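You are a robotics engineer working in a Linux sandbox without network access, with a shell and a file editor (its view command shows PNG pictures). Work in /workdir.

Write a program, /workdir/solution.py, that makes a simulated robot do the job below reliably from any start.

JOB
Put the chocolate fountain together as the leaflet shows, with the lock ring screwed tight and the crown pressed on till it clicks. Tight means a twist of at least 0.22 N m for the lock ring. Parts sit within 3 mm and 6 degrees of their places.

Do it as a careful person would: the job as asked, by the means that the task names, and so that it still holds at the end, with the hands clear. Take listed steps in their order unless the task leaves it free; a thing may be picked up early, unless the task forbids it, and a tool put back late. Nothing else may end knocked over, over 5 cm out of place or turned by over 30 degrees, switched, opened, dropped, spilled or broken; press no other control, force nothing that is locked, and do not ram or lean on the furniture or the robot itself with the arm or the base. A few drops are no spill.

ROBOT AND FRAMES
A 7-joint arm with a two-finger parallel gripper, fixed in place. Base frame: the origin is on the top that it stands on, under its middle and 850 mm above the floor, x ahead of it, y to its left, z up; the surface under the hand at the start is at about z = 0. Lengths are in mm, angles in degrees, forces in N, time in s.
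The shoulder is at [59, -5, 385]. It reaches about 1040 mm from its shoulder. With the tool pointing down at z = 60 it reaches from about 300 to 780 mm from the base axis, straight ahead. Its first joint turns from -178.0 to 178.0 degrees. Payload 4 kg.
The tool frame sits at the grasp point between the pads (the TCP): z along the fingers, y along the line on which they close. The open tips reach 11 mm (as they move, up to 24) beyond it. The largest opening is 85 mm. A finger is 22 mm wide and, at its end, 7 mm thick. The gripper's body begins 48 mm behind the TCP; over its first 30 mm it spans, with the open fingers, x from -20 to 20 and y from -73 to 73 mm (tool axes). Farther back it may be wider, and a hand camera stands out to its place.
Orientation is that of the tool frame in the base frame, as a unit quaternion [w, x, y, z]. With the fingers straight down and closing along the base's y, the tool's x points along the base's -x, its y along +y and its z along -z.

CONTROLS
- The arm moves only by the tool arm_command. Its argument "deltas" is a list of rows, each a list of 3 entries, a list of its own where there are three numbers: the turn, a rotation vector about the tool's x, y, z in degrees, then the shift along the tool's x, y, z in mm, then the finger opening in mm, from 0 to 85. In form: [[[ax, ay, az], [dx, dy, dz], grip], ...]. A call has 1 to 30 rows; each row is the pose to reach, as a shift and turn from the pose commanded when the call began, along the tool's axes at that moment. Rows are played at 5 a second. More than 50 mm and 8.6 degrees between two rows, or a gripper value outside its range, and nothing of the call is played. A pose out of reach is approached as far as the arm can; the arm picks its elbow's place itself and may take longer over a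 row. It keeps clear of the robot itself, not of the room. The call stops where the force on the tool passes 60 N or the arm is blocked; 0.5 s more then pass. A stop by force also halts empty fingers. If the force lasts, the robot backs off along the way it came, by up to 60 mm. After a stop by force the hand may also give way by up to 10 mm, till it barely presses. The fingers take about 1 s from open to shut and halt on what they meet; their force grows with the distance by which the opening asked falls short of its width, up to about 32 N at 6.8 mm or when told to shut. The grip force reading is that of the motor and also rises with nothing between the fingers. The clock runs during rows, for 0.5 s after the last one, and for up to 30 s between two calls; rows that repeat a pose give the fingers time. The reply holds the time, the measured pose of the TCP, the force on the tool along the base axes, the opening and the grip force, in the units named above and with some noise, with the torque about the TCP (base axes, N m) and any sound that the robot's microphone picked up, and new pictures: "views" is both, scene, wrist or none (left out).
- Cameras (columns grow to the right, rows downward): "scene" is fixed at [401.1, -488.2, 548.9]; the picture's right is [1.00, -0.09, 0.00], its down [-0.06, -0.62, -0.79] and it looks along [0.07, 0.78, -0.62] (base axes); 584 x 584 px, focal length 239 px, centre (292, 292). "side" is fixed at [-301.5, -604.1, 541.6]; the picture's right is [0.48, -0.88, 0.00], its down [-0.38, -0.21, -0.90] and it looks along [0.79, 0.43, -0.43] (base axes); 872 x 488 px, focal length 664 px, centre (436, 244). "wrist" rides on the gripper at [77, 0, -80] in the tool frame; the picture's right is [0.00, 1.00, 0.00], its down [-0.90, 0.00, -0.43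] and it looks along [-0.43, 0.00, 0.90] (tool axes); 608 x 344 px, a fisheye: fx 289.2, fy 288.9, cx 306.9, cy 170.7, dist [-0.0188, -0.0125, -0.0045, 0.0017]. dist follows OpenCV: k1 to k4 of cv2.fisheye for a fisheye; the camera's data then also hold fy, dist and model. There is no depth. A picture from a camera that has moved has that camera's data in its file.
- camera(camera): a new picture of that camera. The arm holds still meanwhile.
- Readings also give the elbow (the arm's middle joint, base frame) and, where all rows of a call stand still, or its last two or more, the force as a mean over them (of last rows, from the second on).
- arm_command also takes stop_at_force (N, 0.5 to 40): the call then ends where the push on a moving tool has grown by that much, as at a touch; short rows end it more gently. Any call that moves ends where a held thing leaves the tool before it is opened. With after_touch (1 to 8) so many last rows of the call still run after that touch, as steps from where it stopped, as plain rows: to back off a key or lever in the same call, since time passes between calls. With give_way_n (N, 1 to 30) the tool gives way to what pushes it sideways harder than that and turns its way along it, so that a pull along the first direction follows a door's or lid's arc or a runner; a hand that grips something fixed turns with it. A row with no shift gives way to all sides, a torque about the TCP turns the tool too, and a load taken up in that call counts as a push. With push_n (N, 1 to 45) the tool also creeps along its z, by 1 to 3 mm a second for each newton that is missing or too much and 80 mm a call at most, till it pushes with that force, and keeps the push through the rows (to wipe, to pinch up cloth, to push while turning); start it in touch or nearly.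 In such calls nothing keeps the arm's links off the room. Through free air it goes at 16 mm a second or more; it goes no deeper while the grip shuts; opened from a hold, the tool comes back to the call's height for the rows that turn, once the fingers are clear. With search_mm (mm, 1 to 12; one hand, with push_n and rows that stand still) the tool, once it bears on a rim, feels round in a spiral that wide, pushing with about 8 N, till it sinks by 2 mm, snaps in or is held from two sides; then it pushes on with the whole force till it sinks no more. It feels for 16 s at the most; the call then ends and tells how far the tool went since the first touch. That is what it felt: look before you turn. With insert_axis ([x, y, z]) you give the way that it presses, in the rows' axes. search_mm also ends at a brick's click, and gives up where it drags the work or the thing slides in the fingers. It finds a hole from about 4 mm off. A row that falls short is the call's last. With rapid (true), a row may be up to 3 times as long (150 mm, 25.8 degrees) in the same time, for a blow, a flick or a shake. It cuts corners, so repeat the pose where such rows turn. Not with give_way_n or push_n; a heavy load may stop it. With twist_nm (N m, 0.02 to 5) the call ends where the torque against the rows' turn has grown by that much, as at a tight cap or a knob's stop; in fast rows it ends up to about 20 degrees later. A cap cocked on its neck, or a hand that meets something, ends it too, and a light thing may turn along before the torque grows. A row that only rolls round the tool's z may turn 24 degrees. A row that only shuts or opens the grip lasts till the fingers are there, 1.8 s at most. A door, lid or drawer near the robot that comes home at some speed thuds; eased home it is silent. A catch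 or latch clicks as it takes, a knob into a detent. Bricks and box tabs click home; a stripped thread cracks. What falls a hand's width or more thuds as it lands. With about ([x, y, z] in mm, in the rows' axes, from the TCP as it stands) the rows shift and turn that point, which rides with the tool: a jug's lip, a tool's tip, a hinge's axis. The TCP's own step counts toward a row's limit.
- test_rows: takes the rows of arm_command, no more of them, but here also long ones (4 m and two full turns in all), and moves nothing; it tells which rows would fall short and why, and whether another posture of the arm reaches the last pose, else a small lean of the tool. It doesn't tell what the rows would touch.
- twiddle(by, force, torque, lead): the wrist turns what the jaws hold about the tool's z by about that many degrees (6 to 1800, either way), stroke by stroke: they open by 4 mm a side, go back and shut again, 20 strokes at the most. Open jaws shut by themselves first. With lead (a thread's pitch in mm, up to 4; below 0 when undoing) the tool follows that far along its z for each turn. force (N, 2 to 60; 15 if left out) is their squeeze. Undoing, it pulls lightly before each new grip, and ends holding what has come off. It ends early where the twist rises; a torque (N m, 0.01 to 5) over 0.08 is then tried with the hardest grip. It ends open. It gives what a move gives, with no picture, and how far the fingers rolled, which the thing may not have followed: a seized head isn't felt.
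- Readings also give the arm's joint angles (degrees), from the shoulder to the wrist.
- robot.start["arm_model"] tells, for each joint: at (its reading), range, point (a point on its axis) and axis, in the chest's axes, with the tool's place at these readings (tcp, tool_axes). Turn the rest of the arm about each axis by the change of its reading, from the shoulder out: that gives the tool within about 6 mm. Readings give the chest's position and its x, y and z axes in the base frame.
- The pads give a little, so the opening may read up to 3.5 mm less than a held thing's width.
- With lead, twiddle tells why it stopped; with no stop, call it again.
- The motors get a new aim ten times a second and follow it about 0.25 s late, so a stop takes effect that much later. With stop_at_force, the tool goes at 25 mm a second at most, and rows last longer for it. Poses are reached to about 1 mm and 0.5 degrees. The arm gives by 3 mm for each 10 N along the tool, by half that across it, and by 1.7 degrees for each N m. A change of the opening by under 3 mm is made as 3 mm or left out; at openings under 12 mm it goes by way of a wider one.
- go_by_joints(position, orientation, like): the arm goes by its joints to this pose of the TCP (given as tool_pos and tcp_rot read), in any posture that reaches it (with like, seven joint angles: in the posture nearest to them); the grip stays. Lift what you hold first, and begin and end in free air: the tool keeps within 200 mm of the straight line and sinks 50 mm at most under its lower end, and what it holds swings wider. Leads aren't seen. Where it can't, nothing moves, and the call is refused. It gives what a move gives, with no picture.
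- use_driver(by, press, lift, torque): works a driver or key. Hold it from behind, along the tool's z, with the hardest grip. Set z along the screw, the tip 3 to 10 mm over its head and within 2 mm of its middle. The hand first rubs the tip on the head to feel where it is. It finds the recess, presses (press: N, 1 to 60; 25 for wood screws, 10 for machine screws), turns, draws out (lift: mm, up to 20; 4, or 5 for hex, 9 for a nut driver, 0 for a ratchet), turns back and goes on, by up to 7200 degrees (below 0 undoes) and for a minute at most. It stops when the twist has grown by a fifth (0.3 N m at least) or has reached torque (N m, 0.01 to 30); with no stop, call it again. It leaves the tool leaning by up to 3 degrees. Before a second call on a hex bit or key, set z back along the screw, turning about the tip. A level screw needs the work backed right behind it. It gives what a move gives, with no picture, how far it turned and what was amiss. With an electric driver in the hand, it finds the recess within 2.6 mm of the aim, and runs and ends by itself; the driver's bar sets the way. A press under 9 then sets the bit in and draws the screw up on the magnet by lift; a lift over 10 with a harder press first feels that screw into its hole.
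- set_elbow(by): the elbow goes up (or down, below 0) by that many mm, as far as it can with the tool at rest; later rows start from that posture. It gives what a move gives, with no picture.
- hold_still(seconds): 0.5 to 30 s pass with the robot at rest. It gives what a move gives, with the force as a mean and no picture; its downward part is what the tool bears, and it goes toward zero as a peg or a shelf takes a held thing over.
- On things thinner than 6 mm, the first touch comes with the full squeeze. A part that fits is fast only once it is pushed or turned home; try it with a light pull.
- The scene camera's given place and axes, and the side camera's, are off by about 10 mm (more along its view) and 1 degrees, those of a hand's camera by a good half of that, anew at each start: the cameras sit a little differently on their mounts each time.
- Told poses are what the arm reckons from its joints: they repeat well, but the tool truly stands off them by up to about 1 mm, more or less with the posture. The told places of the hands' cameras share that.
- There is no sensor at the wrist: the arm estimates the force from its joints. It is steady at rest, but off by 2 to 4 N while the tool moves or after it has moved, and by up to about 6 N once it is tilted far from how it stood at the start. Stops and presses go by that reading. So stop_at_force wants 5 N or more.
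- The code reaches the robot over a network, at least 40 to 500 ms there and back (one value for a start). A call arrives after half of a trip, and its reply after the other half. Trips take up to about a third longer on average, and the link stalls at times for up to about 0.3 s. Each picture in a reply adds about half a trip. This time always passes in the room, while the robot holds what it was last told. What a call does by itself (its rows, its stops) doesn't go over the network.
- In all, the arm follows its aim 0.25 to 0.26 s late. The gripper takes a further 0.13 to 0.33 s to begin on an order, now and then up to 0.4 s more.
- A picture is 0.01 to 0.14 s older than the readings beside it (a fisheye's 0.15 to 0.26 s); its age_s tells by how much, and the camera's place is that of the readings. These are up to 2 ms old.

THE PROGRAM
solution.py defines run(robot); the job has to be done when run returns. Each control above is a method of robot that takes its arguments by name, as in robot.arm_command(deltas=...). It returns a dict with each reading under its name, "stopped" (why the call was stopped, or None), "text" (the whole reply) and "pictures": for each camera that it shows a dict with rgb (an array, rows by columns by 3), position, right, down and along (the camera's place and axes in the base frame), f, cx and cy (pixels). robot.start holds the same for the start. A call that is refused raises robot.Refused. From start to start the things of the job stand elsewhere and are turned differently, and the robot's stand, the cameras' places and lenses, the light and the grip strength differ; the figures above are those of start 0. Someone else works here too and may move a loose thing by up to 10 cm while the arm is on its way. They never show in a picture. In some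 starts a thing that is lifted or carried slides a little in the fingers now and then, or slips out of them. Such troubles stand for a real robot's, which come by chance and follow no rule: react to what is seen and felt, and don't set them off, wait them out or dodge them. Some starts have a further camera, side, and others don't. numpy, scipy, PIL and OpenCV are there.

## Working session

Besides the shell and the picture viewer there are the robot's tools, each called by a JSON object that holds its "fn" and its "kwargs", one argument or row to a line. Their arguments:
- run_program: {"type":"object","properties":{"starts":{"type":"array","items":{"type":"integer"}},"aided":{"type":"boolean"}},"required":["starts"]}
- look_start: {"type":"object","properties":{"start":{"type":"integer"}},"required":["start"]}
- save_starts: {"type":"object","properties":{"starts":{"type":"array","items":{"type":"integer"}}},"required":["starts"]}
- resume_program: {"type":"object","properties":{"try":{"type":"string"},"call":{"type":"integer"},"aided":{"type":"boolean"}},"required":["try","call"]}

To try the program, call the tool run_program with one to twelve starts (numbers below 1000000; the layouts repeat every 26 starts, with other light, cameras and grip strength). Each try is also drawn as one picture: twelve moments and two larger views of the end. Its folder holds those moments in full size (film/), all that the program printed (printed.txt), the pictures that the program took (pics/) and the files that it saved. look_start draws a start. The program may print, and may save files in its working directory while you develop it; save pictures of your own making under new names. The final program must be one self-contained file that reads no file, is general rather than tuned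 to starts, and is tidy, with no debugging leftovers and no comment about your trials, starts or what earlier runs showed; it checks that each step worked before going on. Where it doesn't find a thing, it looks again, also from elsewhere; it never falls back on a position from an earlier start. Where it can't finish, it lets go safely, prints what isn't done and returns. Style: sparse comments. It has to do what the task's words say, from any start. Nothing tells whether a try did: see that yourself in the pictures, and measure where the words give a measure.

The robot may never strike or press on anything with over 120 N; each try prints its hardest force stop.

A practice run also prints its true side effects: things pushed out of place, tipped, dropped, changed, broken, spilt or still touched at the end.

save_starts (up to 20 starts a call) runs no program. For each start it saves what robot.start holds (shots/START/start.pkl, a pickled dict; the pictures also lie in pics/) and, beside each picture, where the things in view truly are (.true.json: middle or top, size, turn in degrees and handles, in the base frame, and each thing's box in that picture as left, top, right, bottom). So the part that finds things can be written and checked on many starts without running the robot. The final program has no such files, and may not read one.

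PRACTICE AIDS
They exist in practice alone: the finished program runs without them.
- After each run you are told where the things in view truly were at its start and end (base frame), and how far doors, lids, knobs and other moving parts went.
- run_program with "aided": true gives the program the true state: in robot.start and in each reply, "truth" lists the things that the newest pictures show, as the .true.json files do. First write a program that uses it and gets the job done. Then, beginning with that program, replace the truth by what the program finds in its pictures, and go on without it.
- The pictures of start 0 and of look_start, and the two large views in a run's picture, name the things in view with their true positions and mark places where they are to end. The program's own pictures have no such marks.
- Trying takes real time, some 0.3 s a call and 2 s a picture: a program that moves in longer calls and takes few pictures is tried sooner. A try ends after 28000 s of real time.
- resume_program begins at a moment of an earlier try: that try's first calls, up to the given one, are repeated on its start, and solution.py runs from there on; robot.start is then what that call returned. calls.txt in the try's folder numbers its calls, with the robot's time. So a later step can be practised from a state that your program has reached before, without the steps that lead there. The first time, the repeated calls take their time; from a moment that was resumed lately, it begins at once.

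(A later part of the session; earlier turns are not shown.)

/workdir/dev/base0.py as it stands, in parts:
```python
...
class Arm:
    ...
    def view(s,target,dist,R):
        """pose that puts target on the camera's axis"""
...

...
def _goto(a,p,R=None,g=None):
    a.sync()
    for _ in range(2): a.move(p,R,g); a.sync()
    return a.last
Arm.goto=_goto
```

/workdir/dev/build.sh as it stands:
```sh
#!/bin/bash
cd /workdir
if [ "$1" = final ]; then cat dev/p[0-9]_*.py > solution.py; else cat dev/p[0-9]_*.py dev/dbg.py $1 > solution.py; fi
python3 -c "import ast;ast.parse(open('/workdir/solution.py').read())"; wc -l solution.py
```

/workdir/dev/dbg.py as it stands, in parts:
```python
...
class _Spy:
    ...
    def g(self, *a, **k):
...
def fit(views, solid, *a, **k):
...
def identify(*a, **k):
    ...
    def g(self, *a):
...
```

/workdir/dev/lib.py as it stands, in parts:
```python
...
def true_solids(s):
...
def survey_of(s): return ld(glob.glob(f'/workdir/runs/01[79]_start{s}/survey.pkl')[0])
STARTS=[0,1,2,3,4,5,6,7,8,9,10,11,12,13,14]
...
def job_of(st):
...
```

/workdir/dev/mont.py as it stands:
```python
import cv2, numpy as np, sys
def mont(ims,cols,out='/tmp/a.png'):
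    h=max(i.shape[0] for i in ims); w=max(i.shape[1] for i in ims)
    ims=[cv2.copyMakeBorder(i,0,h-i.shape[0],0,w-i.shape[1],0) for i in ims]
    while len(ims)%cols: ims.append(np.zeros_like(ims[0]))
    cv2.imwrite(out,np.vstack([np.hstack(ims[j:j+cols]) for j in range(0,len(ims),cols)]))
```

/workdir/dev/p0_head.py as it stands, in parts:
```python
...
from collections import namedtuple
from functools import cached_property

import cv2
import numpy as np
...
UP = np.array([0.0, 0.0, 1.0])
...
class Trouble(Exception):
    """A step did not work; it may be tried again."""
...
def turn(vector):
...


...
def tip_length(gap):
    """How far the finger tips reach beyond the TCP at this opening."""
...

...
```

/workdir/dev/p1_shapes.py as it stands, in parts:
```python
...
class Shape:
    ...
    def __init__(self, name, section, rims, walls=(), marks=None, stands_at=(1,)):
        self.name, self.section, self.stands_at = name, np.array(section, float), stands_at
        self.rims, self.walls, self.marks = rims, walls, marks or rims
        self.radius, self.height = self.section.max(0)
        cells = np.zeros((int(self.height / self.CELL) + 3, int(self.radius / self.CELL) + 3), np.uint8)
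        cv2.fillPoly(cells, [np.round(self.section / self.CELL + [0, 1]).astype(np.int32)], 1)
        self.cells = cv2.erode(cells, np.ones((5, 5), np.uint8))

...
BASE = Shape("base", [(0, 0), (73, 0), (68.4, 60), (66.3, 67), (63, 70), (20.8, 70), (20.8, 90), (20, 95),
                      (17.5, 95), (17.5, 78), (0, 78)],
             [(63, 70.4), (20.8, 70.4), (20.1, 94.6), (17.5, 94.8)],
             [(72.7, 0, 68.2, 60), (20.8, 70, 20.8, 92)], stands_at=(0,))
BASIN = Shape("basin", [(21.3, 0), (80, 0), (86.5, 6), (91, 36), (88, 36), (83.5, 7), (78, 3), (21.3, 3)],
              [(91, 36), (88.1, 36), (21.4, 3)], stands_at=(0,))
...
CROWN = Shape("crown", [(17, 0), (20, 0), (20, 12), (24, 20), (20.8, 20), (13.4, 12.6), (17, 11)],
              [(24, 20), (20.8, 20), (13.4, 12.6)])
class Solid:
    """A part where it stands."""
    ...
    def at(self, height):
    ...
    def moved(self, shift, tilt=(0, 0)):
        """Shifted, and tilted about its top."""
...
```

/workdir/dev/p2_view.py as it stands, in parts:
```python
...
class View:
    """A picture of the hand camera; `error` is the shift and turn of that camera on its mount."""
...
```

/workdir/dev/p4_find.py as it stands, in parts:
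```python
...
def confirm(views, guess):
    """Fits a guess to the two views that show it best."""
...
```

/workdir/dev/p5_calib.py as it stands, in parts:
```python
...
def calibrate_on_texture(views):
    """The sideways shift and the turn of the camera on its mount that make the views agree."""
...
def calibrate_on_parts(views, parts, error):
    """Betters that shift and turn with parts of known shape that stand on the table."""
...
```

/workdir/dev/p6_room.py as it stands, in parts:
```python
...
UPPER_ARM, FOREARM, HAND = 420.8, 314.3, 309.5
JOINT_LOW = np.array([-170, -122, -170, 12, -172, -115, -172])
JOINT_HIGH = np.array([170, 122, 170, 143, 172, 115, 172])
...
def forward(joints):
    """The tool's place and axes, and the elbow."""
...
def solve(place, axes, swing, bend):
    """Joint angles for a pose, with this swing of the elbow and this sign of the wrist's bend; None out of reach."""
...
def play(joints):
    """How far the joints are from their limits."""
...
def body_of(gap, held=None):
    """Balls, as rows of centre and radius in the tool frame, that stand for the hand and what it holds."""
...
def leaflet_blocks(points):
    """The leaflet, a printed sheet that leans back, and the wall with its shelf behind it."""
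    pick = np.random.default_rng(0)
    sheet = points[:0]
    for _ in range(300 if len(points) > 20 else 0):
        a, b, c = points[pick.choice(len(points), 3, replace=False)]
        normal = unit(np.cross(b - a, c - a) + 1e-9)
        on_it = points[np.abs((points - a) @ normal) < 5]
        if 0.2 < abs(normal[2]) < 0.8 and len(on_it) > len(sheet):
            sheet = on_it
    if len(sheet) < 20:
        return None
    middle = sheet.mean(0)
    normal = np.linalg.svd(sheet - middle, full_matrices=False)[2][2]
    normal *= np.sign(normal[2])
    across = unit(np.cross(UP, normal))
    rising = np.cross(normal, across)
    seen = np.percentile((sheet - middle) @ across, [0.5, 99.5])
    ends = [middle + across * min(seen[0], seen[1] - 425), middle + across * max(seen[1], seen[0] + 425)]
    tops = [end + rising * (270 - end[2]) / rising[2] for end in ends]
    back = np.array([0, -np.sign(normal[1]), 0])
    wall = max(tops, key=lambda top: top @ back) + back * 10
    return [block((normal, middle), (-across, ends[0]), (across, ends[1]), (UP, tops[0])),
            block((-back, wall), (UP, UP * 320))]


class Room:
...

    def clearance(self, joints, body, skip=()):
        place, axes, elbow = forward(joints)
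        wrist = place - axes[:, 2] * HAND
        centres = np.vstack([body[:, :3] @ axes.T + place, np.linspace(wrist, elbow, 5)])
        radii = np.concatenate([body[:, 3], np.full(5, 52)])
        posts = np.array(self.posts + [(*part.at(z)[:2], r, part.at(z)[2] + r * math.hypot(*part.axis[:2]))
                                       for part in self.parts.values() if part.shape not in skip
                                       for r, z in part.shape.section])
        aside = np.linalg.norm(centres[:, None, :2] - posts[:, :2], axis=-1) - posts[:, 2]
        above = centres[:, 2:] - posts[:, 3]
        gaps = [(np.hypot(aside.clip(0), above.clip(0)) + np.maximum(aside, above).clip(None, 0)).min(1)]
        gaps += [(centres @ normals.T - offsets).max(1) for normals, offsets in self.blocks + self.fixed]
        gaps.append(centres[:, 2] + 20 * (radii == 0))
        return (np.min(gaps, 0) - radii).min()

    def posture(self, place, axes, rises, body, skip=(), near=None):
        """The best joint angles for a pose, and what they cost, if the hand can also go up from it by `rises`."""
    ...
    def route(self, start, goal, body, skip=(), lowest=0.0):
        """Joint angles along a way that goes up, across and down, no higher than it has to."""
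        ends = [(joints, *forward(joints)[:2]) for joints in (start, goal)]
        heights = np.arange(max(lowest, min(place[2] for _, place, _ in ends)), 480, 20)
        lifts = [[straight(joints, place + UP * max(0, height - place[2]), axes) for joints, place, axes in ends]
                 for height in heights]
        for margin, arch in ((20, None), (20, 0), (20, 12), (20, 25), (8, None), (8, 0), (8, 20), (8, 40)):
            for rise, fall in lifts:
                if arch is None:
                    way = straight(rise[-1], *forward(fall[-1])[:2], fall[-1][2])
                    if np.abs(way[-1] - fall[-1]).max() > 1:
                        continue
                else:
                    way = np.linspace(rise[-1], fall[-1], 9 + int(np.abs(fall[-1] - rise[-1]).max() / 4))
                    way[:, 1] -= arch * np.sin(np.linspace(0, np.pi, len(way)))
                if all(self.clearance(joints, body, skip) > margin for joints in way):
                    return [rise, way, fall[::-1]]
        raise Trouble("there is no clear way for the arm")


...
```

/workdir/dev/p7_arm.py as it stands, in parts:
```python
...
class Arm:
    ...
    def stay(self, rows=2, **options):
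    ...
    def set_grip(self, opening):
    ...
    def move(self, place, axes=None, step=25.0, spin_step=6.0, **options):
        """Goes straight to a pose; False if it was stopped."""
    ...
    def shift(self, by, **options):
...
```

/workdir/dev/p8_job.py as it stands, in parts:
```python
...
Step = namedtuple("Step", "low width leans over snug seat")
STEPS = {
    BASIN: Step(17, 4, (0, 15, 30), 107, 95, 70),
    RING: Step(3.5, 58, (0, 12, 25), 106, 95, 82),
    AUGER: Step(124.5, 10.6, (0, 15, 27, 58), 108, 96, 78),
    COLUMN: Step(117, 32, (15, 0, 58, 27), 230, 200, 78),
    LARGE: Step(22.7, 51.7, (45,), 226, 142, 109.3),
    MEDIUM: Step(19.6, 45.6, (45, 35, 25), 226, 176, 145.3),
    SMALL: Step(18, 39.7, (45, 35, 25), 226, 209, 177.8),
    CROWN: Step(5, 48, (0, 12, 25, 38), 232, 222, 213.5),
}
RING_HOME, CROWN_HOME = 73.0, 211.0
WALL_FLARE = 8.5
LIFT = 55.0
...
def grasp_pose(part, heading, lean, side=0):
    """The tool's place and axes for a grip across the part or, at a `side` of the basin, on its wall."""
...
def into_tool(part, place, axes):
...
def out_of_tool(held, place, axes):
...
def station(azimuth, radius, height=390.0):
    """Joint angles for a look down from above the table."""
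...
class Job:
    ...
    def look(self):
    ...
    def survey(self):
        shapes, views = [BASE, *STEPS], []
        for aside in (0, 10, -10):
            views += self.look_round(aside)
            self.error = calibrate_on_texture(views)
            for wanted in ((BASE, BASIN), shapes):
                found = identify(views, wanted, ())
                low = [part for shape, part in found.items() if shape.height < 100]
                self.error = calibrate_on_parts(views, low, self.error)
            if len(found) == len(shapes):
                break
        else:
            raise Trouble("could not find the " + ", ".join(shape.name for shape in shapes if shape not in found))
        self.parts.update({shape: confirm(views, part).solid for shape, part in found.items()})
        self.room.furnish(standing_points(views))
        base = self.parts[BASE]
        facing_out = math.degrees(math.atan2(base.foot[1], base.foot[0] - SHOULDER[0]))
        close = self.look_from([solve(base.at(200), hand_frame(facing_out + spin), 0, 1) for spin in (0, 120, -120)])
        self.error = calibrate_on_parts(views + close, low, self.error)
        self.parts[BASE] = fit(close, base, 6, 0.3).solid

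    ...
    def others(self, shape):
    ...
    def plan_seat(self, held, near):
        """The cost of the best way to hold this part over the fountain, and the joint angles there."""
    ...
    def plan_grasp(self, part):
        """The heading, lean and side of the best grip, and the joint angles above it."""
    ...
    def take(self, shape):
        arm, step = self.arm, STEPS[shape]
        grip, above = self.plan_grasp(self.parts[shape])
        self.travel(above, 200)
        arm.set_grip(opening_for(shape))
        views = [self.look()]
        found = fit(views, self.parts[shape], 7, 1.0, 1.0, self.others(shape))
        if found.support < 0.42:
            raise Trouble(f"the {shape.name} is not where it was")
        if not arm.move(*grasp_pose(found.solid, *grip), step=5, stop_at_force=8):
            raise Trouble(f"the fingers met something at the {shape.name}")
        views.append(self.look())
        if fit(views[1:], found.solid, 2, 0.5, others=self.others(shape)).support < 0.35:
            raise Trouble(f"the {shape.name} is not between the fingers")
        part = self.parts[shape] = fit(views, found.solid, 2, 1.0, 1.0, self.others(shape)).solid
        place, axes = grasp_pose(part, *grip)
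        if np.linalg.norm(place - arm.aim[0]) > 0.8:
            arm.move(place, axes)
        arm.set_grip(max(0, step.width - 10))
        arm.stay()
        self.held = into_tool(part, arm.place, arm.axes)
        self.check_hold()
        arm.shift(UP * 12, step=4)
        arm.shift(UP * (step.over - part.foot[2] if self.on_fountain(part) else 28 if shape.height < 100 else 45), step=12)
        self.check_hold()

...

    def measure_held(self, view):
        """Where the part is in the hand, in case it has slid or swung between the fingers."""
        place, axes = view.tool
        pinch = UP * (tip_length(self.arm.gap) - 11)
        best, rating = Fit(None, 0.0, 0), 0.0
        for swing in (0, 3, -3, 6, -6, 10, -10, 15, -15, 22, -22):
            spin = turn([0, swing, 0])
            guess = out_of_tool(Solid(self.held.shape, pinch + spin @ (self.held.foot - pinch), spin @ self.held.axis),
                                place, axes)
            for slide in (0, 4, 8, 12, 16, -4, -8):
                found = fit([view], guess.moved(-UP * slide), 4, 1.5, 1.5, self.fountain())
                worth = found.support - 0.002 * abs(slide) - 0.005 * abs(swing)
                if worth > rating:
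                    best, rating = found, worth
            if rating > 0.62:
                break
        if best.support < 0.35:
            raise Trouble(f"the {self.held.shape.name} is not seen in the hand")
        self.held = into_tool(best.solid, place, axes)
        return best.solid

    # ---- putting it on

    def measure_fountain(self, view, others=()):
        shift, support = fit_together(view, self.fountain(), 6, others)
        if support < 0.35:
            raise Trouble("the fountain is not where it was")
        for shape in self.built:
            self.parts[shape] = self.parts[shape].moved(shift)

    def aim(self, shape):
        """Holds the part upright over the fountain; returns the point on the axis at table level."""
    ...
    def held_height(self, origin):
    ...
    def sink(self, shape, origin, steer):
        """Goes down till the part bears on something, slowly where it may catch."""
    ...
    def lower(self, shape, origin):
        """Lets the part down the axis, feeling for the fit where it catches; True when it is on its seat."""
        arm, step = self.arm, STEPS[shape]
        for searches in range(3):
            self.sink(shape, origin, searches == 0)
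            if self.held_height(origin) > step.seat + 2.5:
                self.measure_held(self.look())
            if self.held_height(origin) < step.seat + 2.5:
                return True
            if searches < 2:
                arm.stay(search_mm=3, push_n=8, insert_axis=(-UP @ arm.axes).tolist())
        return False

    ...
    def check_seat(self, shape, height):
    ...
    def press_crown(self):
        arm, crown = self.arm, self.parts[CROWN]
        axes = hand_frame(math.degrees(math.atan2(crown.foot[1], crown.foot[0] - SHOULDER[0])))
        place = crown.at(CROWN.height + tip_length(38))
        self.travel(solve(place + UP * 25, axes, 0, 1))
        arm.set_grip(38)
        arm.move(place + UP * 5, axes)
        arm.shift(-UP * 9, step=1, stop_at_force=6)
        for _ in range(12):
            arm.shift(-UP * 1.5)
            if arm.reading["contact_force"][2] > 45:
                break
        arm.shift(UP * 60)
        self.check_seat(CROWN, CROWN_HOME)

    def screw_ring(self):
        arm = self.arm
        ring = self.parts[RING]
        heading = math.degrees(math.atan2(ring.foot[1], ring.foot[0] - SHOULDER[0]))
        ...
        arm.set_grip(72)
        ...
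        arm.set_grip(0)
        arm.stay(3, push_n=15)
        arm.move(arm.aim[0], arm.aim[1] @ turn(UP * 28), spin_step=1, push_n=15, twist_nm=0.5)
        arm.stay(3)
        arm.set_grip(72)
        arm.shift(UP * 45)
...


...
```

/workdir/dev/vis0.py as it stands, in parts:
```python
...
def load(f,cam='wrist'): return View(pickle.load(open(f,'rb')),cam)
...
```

View /tmp/a.png

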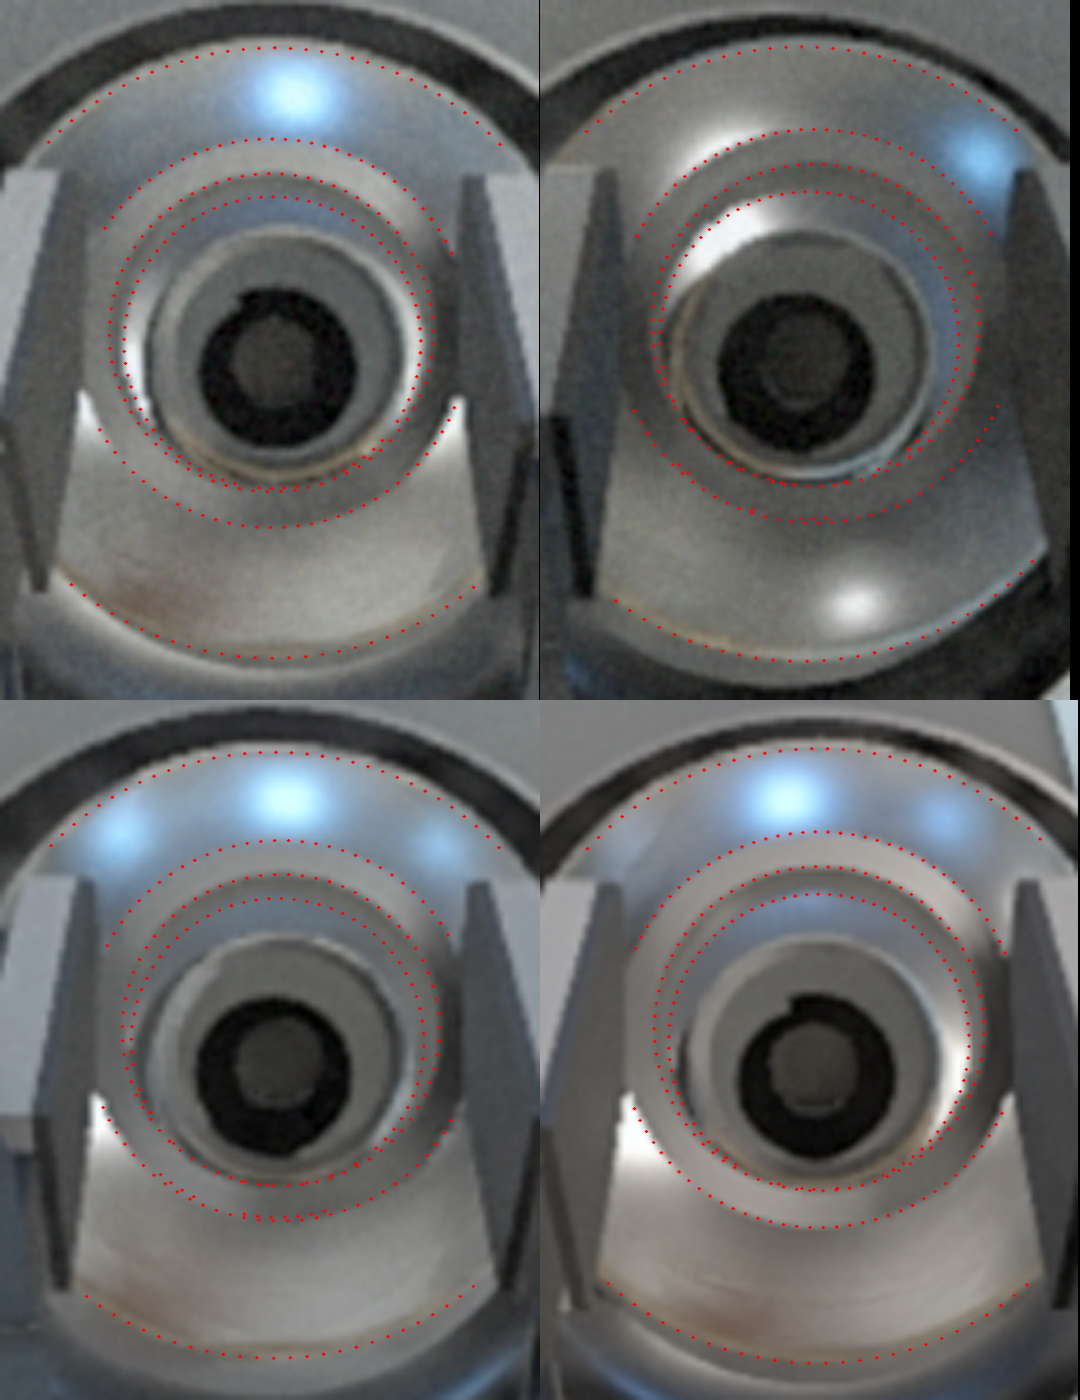

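```bash
cd /workdir/dev; python3 - <<'E'
s=open('p8_job.py').read()
s=s.replace("Step(17, 4, (0, 15, 30), 107,","Step(17, 4, (0, 15, 30), 112,").replace("(0, 15, 27, 58), 108,","(0, 15, 27, 58), 116,").replace("(45, 35, 25), 226, 209","(45, 35, 25), 250, 209")
s=s.replace("213.5),\n}","213),\n}").replace("73.0, 211.0","73.0, 212.0")
a=s.index("    def measure_held("); b=s.index("    # ---- putting it on")
s=s[:a]+'''    def measure_held(self, view):
        """Where the part is in the hand, in case it has slid or swung between the fingers."""
        shape, fountain = self.held.shape, self.fountain()
        pinch = UP * (tip_length(self.arm.gap) - 11)
        span = 6 if shape is BASIN else 1.2 if shape.tall else 2
        best = fit([view], out_of_tool(self.held, *view.tool), span, 0.7, 0.4, fountain)
        rating = best.support + 0.07
        for swing in (0, 2.5, -2.5, 5, -5, 8, -8, 12, -12, 17, -17, 23, -23):
            spin = turn([0, swing, 0])
            guess = out_of_tool(Solid(shape, pinch + spin @ (self.held.foot - pinch), spin @ self.held.axis), *view.tool)
            for slide in (0, 4, 8, 12, 16, -4, -8) if rating < 0.85 - 0.02 * abs(swing) or rating < 0.55 else ():
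                found = fit([view], guess.moved(-UP * slide), span, 1.5, 1.0, fountain)
                worth = found.support - 0.002 * abs(slide) - 0.003 * abs(swing)
                if worth > rating:
                    best, rating = found, worth
        if best.support < 0.35:
            raise Trouble(f"the {shape.name} is not seen in the hand")
        self.held = into_tool(best.solid, *view.tool)
        return best.solid

'''+s[b:]
s=s.replace('''        found = fit(views, self.parts[shape], 7, 1.0, 1.0, self.others(shape))''','''        rise = 0.3 if shape.tall else 1.0
        found = fit(views, self.parts[shape], 7, rise, 1.0, self.others(shape))''')
s=s.replace("fit(views[1:], found.solid, 2, 0.5, others","fit(views[1:], found.solid, 2, rise, others").replace("fit(views, found.solid, 2, 1.0, 1.0, self","fit(views, found.solid, 2, rise, 1.0, self")
s=s.replace("28 if shape.height < 100 else 45","45 if shape.tall else 28").replace("if shape.height < 100]","if not shape.tall]")
s=s.replace('''        for searches in range(3):
            self.sink(shape, origin, searches == 0)
            if self.held_height(origin) > step.seat + 2.5:
                self.measure_held(self.look())
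            if self.held_height(origin) < step.seat + 2.5:
                return True''','''        home = step.seat + (13 if shape.tall else 2.5)
        for searches in range(3):
            self.sink(shape, origin, searches == 0)
            if self.held_height(origin) > home:
                self.measure_held(self.look())
            if self.held_height(origin) < home:
                return True''')
a=s.index("        arm.shift(-UP * 9, step=1"); b=s.index("    def screw_ring")
s=s[:a]+'''        for force in (24, 34, 45):
            arm.shift(-UP * 10, step=1, stop_at_force=5)
            clicked = "snap" in arm.stay(12, push_n=force)["text"]
            arm.move(place + UP * 5, axes, step=3)
            if clicked:
                break
        arm.move(place + UP * 50, axes)
        self.check_seat(CROWN, CROWN_HOME)

'''+s[b:]
s=s.replace('''        arm.stay(3)
        arm.set_grip(72)''','''        for _ in range(2):
            arm.move(arm.aim[0], arm.aim[1] @ turn(UP * 2.5), spin_step=0.5, push_n=12)
        arm.set_grip(72)''')
s=s.replace("arm.stay(3, push_n=15)","arm.stay(3, push_n=12)").replace("spin_step=1, push_n=15,","spin_step=1, push_n=12,")
open('p8_job.py','w').write(s)
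s=open('p1_shapes.py').read()
s=s.replace('''        cells = np.zeros((int(self.height''','''        self.tall = self.height > 100
        cells = np.zeros((int(self.height''')
open('p1_shapes.py','w').write(s)
s=open('p6_room.py').read()
s=s.replace("def clearance(self, joints, body, skip=()):","def clearance(self, joints, body, skip=(), leeway=0.0):")
s=s.replace("(*part.at(z)[:2], r, part.at(z)[2]","(*part.at(z)[:2], r + leeway, part.at(z)[2]")
s=s.replace("if all(self.clearance(joints, body, skip) > margin for joints in way):","if all(self.clearance(joints, body, skip, 100 if margin > 10 else 0) > margin for joints in way):")
s=s.replace('''"""Joint angles along a way that goes up, across and down, no higher than it has to."""''','''"""Joint angles along a way that goes up, across and down; if it can, wide of parts, which may get moved."""''')
open('p6_room.py','w').write(s)
E
./build.sh; cd /workdir; cat > /tmp/surv.py <<'E'
exec(open('/workdir/dev/lib.py').read())
from multiprocessing import Pool
def one(st):
    S=survey_of(st); S=S if isinstance(S,list) else S['views']
    views=[View(r,np.zeros(6)) for r in S[:11]]
    t=time.time(); shapes=[BASE,*STEPS]
    error=calibrate_on_texture(views)
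    for wanted in ((BASE,BASIN),shapes):
        found=identify(views,wanted,())
        low=[p for s,p in found.items() if not s.tall]
        error=calibrate_on_parts(views,low,error)
    T=true_solids(st); out=[]
    for s in shapes:
        if s not in found: out.append(f'{s.name} MISSING'); continue
        F=confirm(views,found[s]); out.append(f"{np.linalg.norm((F.solid.foot-T[s].foot)[:2]):.1f}/{F.support:.2f}")
    return st,len(S),out,round(time.time()-t)
if __name__=='__main__':
    with Pool(2) as p:
        for r in p.imap(one,STARTS): print(*r)
E
OMP_NUM_THREADS=1 python3 /tmp/surv.py
```

```text
1275 solution.py
0 11 ['2.0/0.77', '2.1/0.71', '1.4/0.58', '2.1/0.74', '1.8/0.59', '2.3/0.80', '1.2/0.70', '4.4/0.60', '0.7/0.71'] 11
1 11 ['0.6/0.71', '0.7/0.60', '0.8/0.43', '0.2/0.73', '0.4/0.52', '0.8/0.72', '0.3/0.67', '0.6/0.62', '0.4/0.62'] 10
2 11 ['0.8/0.71', '1.2/0.71', '1.6/0.81', '1.7/0.75', '1.4/0.55', '1.1/0.82', '1.2/0.73', '1.3/0.58', '1.6/0.67'] 12
3 11 ['0.7/0.74', '0.4/0.70', '0.9/0.61', '1.2/0.74', '1.4/0.55', '0.1/0.75', '0.2/0.81', '0.7/0.61', '0.6/0.72'] 12
4 11 ['0.5/0.81', '0.3/0.75', '0.3/0.58', '0.4/0.73', '0.4/0.65', '0.6/0.85', '0.3/0.83', '1.0/0.67', '0.4/0.75'] 11
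5 11 ['0.7/0.75', '0.7/0.68', '0.5/0.56', '0.8/0.77', '0.7/0.59', '0.3/0.79', '0.6/0.71', '0.4/0.75', '0.7/0.77'] 11
6 11 ['1.1/0.75', '1.4/0.67', '1.1/0.51', '1.8/0.72', '1.3/0.58', '1.0/0.79', '1.4/0.74', '1.1/0.65', '0.8/0.73'] 11
7 11 ['1.7/0.77', '0.6/0.74', '1.5/0.56', '0.4/0.77', '1.3/0.50', '1.2/0.83', '1.3/0.76', '1.4/0.64', '1.3/0.78'] 11
8 11 ['2.7/0.73', '1.6/0.63', '1.6/0.46', '2.1/0.78', '1.2/0.54', '0.6/0.75', '1.0/0.69', '1.0/0.70', '1.5/0.59'] 10
9 11 ['0.5/0.66', '0.6/0.57', '0.8/0.75', '0.5/0.73', '0.3/0.50', '0.7/0.72', '1.2/0.75', '2.0/0.47', '0.3/0.55'] 10
10 11 ['0.8/0.77', '1.3/0.73', '1.8/0.54', '1.2/0.74', '0.9/0.61', '1.4/0.83', '1.2/0.77', '1.1/0.70', '0.9/0.79'] 10
11 11 ['2.0/0.71', '1.0/0.61', '1.3/0.58', '0.6/0.71', '0.9/0.53', '1.1/0.73', '0.9/0.75', '0.6/0.70', '0.9/0.66'] 11
12 11 ['0.9/0.76', '0.8/0.71', '1.1/0.77', '1.4/0.76', '1.4/0.61', '0.7/0.75', '0.1/0.80', '1.1/0.64', '0.7/0.76'] 11
13 11 ['0.7/0.70', '0.9/0.67', '0.7/0.64', '0.5/0.70', '0.7/0.58', '0.6/0.79', '0.3/0.74', '0.2/0.78', '0.8/0.72'] 10
14 11 ['1.1/0.78', '0.5/0.68', '0.9/0.64', '0.5/0.76', '0.4/0.59', '0.3/0.78', '0.7/0.72', '0.9/0.78', '0.9/0.72'] 9
```

```bash
cd /workdir/dev; python3 - <<'E'
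s=open('p6_room.py').read()
s=s.replace('''        for margin, arch in ((20, None), (20, 0), (20, 12), (20, 25), (8, None), (8, 0), (8, 20), (8, 40)):
''','''        for (leeway, margin), arch in product(((100, 20), (0, 20), (0, 8)), (None, 0, 12, 25, 40)):
''').replace("skip, 100 if margin > 10 else 0)","skip, leeway)")
open('p6_room.py','w').write(s)
s=open('p0_head.py').read()
s=s.replace("from functools import cached_property\n","from functools import cached_property\nfrom itertools import product\n")
open('p0_head.py','w').write(s)
E
./build.sh; cd /workdir; cat > /tmp/plan.py <<'E'
exec(open('/workdir/dev/lib.py').read())
from multiprocessing import Pool
def one(st):
    j=job_of(st); out=[]; q=station(0,320); t=time.time()
    for sh in STEPS:
        part=j.parts[sh]; g,above=j.plan_grasp(part)
        w=j.room.route(q,above,body_of(85),(),200); h1=max(forward(x)[0][2] for x in w[1])
        held=into_tool(part,*grasp_pose(part,*g)); c,over=j.plan_seat(held,above)
        w=j.room.route(above,over,body_of(STEPS[sh].width,held),(sh,)); h2=[out_of_tool(held,*forward(x)[:2]).foot[2] for x in w[1]]
        out.append(f"{g[1]}:{h1:.0f}/{min(h2):.0f}-{max(h2):.0f}")
        j.parts[sh]=Solid(sh,j.parts[BASE].at(STEPS[sh].seat)); j.built.append(sh); q=over
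    return st,*out,round(time.time()-t)
if __name__=='__main__':
    with Pool(2) as p:
        for r in p.imap(one,STARTS): print(*r)
E
OMP_NUM_THREADS=1 python3 /tmp/plan.py
```

```text
1276 solution.py
0 0:390/176-176 0:200/156-156 15:213/183-183 58:316/242-242 45:378/256-256 45:271/256-256 45:340/396-396 12:440/256-256 7multiprocessing.pool.RemoteTraceback: 
"""
Traceback (most recent call last):
  File "/tmp/plan.py", line 6, in one
    part=j.parts[sh]; g,above=j.plan_grasp(part)
                              ~~~~~~~~~~~~^^^^^^
  File "/workdir/dev/p8_job.py", line 167, in plan_grasp
    raise Trouble(f"the {shape.name} cannot be reached")
Trouble: the crown cannot be reached
"""

The above exception was the direct cause of the following exception:

Traceback (most recent call last):
  File "/tmp/plan.py", line 15, in <module>
    for r in p.imap(one,STARTS): print(*r)
             ~~~~~~^^^^^^^^^^^^
Trouble: the crown cannot be reached
```

```bash
cd /workdir; cat > /tmp/t.py <<'E'
exec(open('/workdir/dev/lib.py').read())
j=job_of(1)
print({s.name:p.foot.round() for s,p in j.parts.items()})
for sh in list(STEPS)[:-1]: j.parts[sh]=Solid(sh,j.parts[BASE].at(STEPS[sh].seat)); j.built.append(sh)
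part=j.parts[CROWN]; body=body_of(74)
for lean in (0,12,25,38):
    row=[]
    for h in range(0,360,30):
        p,a=grasp_pose(part,h,lean); q=solve(p,a,0,1)
        c,qq=j.room.posture(p,a,(LIFT,2.5*LIFT),body,(CROWN,))
        row.append('-' if q is None else f"{play(q):.0f}/{j.room.clearance(q,body,(CROWN,)):.0f}/{c:.0f}")
    print(lean,row)
E
python3 /tmp/t.py
```

```text
{'base': array([ 441., -221.,    1.]), 'large tier': array([ 620., -221.,    1.]), 'medium tier': array([ 784., -264.,    1.]), 'auger': array([ 100., -263.,    8.]), 'basin': array([ 240., -190.,   -0.]), 'small tier': array([677., -85.,   1.]), 'crown': array([761.,  30.,   1.]), 'column': array([  99., -173.,    8.]), 'lock ring': array([419., -77.,   0.])}
0 ['22/-29/inf', '22/-34/inf', '22/-33/inf', '22/-47/inf', '22/-44/inf', '22/-24/inf', '-6/-29/inf', '20/-34/inf', '22/-33/inf', '22/-17/inf', '22/-12/inf', '22/-6/inf']
12 ['48/-38/inf', '46/-34/inf', '37/-31/inf', '22/-19/inf', '-', '-', '-', '-', '-', '19/-35/inf', '35/-32/inf', '45/-14/inf']
25 ['57/-44/inf', '56/-35/inf', '46/-29/inf', '17/-12/inf', '-', '-', '-', '-', '-', '8/-37/inf', '43/-55/inf', '55/-27/inf']
38 ['-3/-48/inf', '41/-36/inf', '48/-27/inf', '3/-10/inf', '-', '-', '-', '-', '-', '-', '46/-76/inf', '46/-44/inf']
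```

```bash
cd /workdir; cat > /tmp/t.py <<'E'
exec(open('/workdir/dev/lib.py').read())
import json
for st in range(15):
    j=job_of(st)
    T={}
    for f in glob.glob(f'/workdir/shots/{st}/pics/*.true.json'):
        J=json.load(open(f)); J=J if isinstance(J,list) else J.get('things',J)
        for t in J: T[t['name']]=t
    L=T.get('fountain leaflet'); b=j.room.blocks
    print(st,len(b),L and (L['centre'],L['yaw']), 'ends',(b[0][1][1:3]/b[0][0][1:3,0]).round(),'wall',b[1][0][0],b[1][1].round(), 'crown',j.parts[CROWN].foot.round())
j=job_of(1); part=j.parts[CROWN]; body=body_of(74)
p,a=grasp_pose(part,330,0); q=solve(p,a,0,1)
c=body[:,:3]@a.T+p
for n,o in j.room.blocks+j.room.fixed: print(((c@n.T-o).max(1)-body[:,3]).min().round())
print(j.room.fixed[:2])
E
python3 /tmp/t.py
```

```text
0 3 ([392.0, 107.0, 133.0], 0.0) ends [154. 617.] wall [-0. -1. -0.] [-174.  320.] crown [ 766. -184.    1.]
1 3 None ends [222. 770.] wall [-0. -1. -0.] [-182.  320.] crown [761.  30.   1.]
2 3 None ends [934. 479.] wall [-0.  1. -0.] [-327.  320.] crown [377. -23.   1.]
3 3 None ends [849. 379.] wall [-0.  1. -0.] [-236.  320.] crown [311.  83.   1.]
4 3 ([364.0, 132.0, 133.0], 0.0) ends [109. 620.] wall [-0. -1. -0.] [-198.  320.] crown [ 762. -119.    1.]
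5 3 None ends [128. 585.] wall [-0. -1. -0.] [-183.  320.] crown [437. -77.   1.]
6 3 ([410.0, 110.0, 133.0], 2.0) ends [189. 649.] wall [-0. -1. -0.] [-186.  320.] crown [688.  29.   1.]
7 3 None ends [183. 649.] wall [-0. -1. -0.] [-180.  320.] crown [687.   6.   1.]
8 3 ([351.0, 117.0, 133.0], 1.0) ends [111. 583.] wall [-0. -1. -0.] [-186.  320.] crown [764. -84.   1.]
9 3 ([386.0, 71.0, 133.0], -1.0) ends [146. 615.] wall [-0. -1. -0.] [-140.  320.] crown [ 765. -123.    1.]
10 3 ([393.0, 121.0, 133.0], 0.0) ends [168. 623.] wall [-0. -1. -0.] [-186.  320.] crown [404. -77.   1.]
11 3 None ends [153. 617.] wall [-0. -1. -0.] [-198.  320.] crown [386. -60.   1.]
12 3 None ends [954. 499.] wall [-0.  1. -0.] [-335.  320.] crown [ 286. -126.    1.]
13 3 ([550.0, -160.0, 133.0], -180.0) ends [783. 329.] wall [-0.  1. -0.] [-228.  320.] crown [367.  -8.   0.]
14 3 ([421.0, 102.0, 133.0], 8.0) ends [191. 666.] wall [-0. -1. -0.] [-198.  320.] crown [771. -35.   1.]
-6.0
81.0
652.0
568.0
516.0
574.0
744.0
[(array([[-1., -0., -0.],
       [-0., -1., -0.],
       [-0., -0., -1.],
       [ 1.,  0.,  0.],
       [ 0.,  1.,  0.],
       [ 0.,  0.,  1.]]), array([-205.1,  658.2, -530.3,  245.1, -618.2,  570.3])), (array([[-1., -0., -0.],
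       [-0., -1., -0.],
       [-0., -0., -1.],
       [ 1.,  0.,  0.],
       [ 0.,  1.,  0.],
       [ 0.,  0.,  1.]]), array([-1212.1,   606.1,  -505.5,  1252.1,  -566.1,   545.5]))]
```

View /workdir/shots/1/pics/000_scene.png

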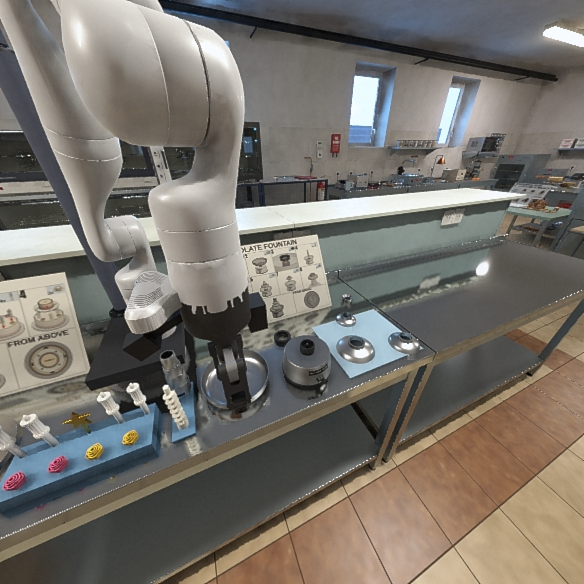

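```bash
cd /workdir/dev; python3 - <<'E'
s=open('p6_room.py').read()
old=s[s.index("    seen = np.percentile("):s.index("    tops = [end")]
new='''    along = (sheet - middle) @ across
    seen = max((along[(along >= first) & (along < first + LEAFLET_WIDTH - 25)] for first in along), key=len)
    ends = [middle + across * (seen.max() - LEAFLET_WIDTH), middle + across * (seen.min() + LEAFLET_WIDTH)]
'''
s=s.replace(old,new).replace("JOINT_LOW =","LEAFLET_WIDTH = 425\nJOINT_LOW =",1)
open('p6_room.py','w').write(s)
E
./build.sh; cd /workdir; python3 /tmp/t.py | head -15 | cut -c1-70;  OMP_NUM_THREADS=1 python3 /tmp/plan.py
```

```text
1278 solution.py
0 3 ([392.0, 107.0, 133.0], 0.0) ends [156. 607.] wall [-0. -1. -0.] [
1 3 None ends [234. 768.] wall [-0. -1. -0.] [-182.  320.] crown [761.
2 3 None ends [932. 479.] wall [-0.  1. -0.] [-327.  320.] crown [377.
3 3 None ends [847. 394.] wall [-0.  1. -0.] [-236.  320.] crown [311.
4 3 ([364.0, 132.0, 133.0], 0.0) ends [125. 619.] wall [-0. -1. -0.] [
5 3 None ends [130. 584.] wall [-0. -1. -0.] [-183.  320.] crown [437.
6 3 ([410.0, 110.0, 133.0], 2.0) ends [189. 644.] wall [-0. -1. -0.] [
7 3 None ends [190. 644.] wall [-0. -1. -0.] [-180.  320.] crown [687.
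8 3 ([351.0, 117.0, 133.0], 1.0) ends [118. 579.] wall [-0. -1. -0.] [
9 3 ([386.0, 71.0, 133.0], -1.0) ends [151. 614.] wall [-0. -1. -0.] [
10 3 ([393.0, 121.0, 133.0], 0.0) ends [169. 621.] wall [-0. -1. -0.] 
11 3 None ends [160. 617.] wall [-0. -1. -0.] [-198.  320.] crown [386
12 3 None ends [953. 499.] wall [-0.  1. -0.] [-335.  320.] crown [ 28
13 3 ([550.0, -160.0, 133.0], -180.0) ends [780. 320.] wall [-0.  1. -
14 3 ([421.0, 102.0, 133.0], 8.0) ends [194. 666.] wall [-0. -1. -0.] 
0 0:390/176-176 0:200/156-156 15:213/183-183 58:316/242-242 45:378/256-256 45:271/256-256 45:340/396-396 12:440/256-256 7multiprocessing.pool.RemoteTraceback: 
"""
Traceback (most recent call last):
  File "/tmp/plan.py", line 6, in one
    part=j.parts[sh]; g,above=j.plan_grasp(part)
                              ~~~~~~~~~~~~^^^^^^
  File "/workdir/dev/p8_job.py", line 167, in plan_grasp
    raise Trouble(f"the {shape.name} cannot be reached")
Trouble: the crown cannot be reached
"""

The above exception was the direct cause of the following exception:

Traceback (most recent call last):
  File "/tmp/plan.py", line 15, in <module>
    for r in p.imap(one,STARTS): print(*r)
             ~~~~~~^^^^^^^^^^^^
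Trouble: the crown cannot be reached
```

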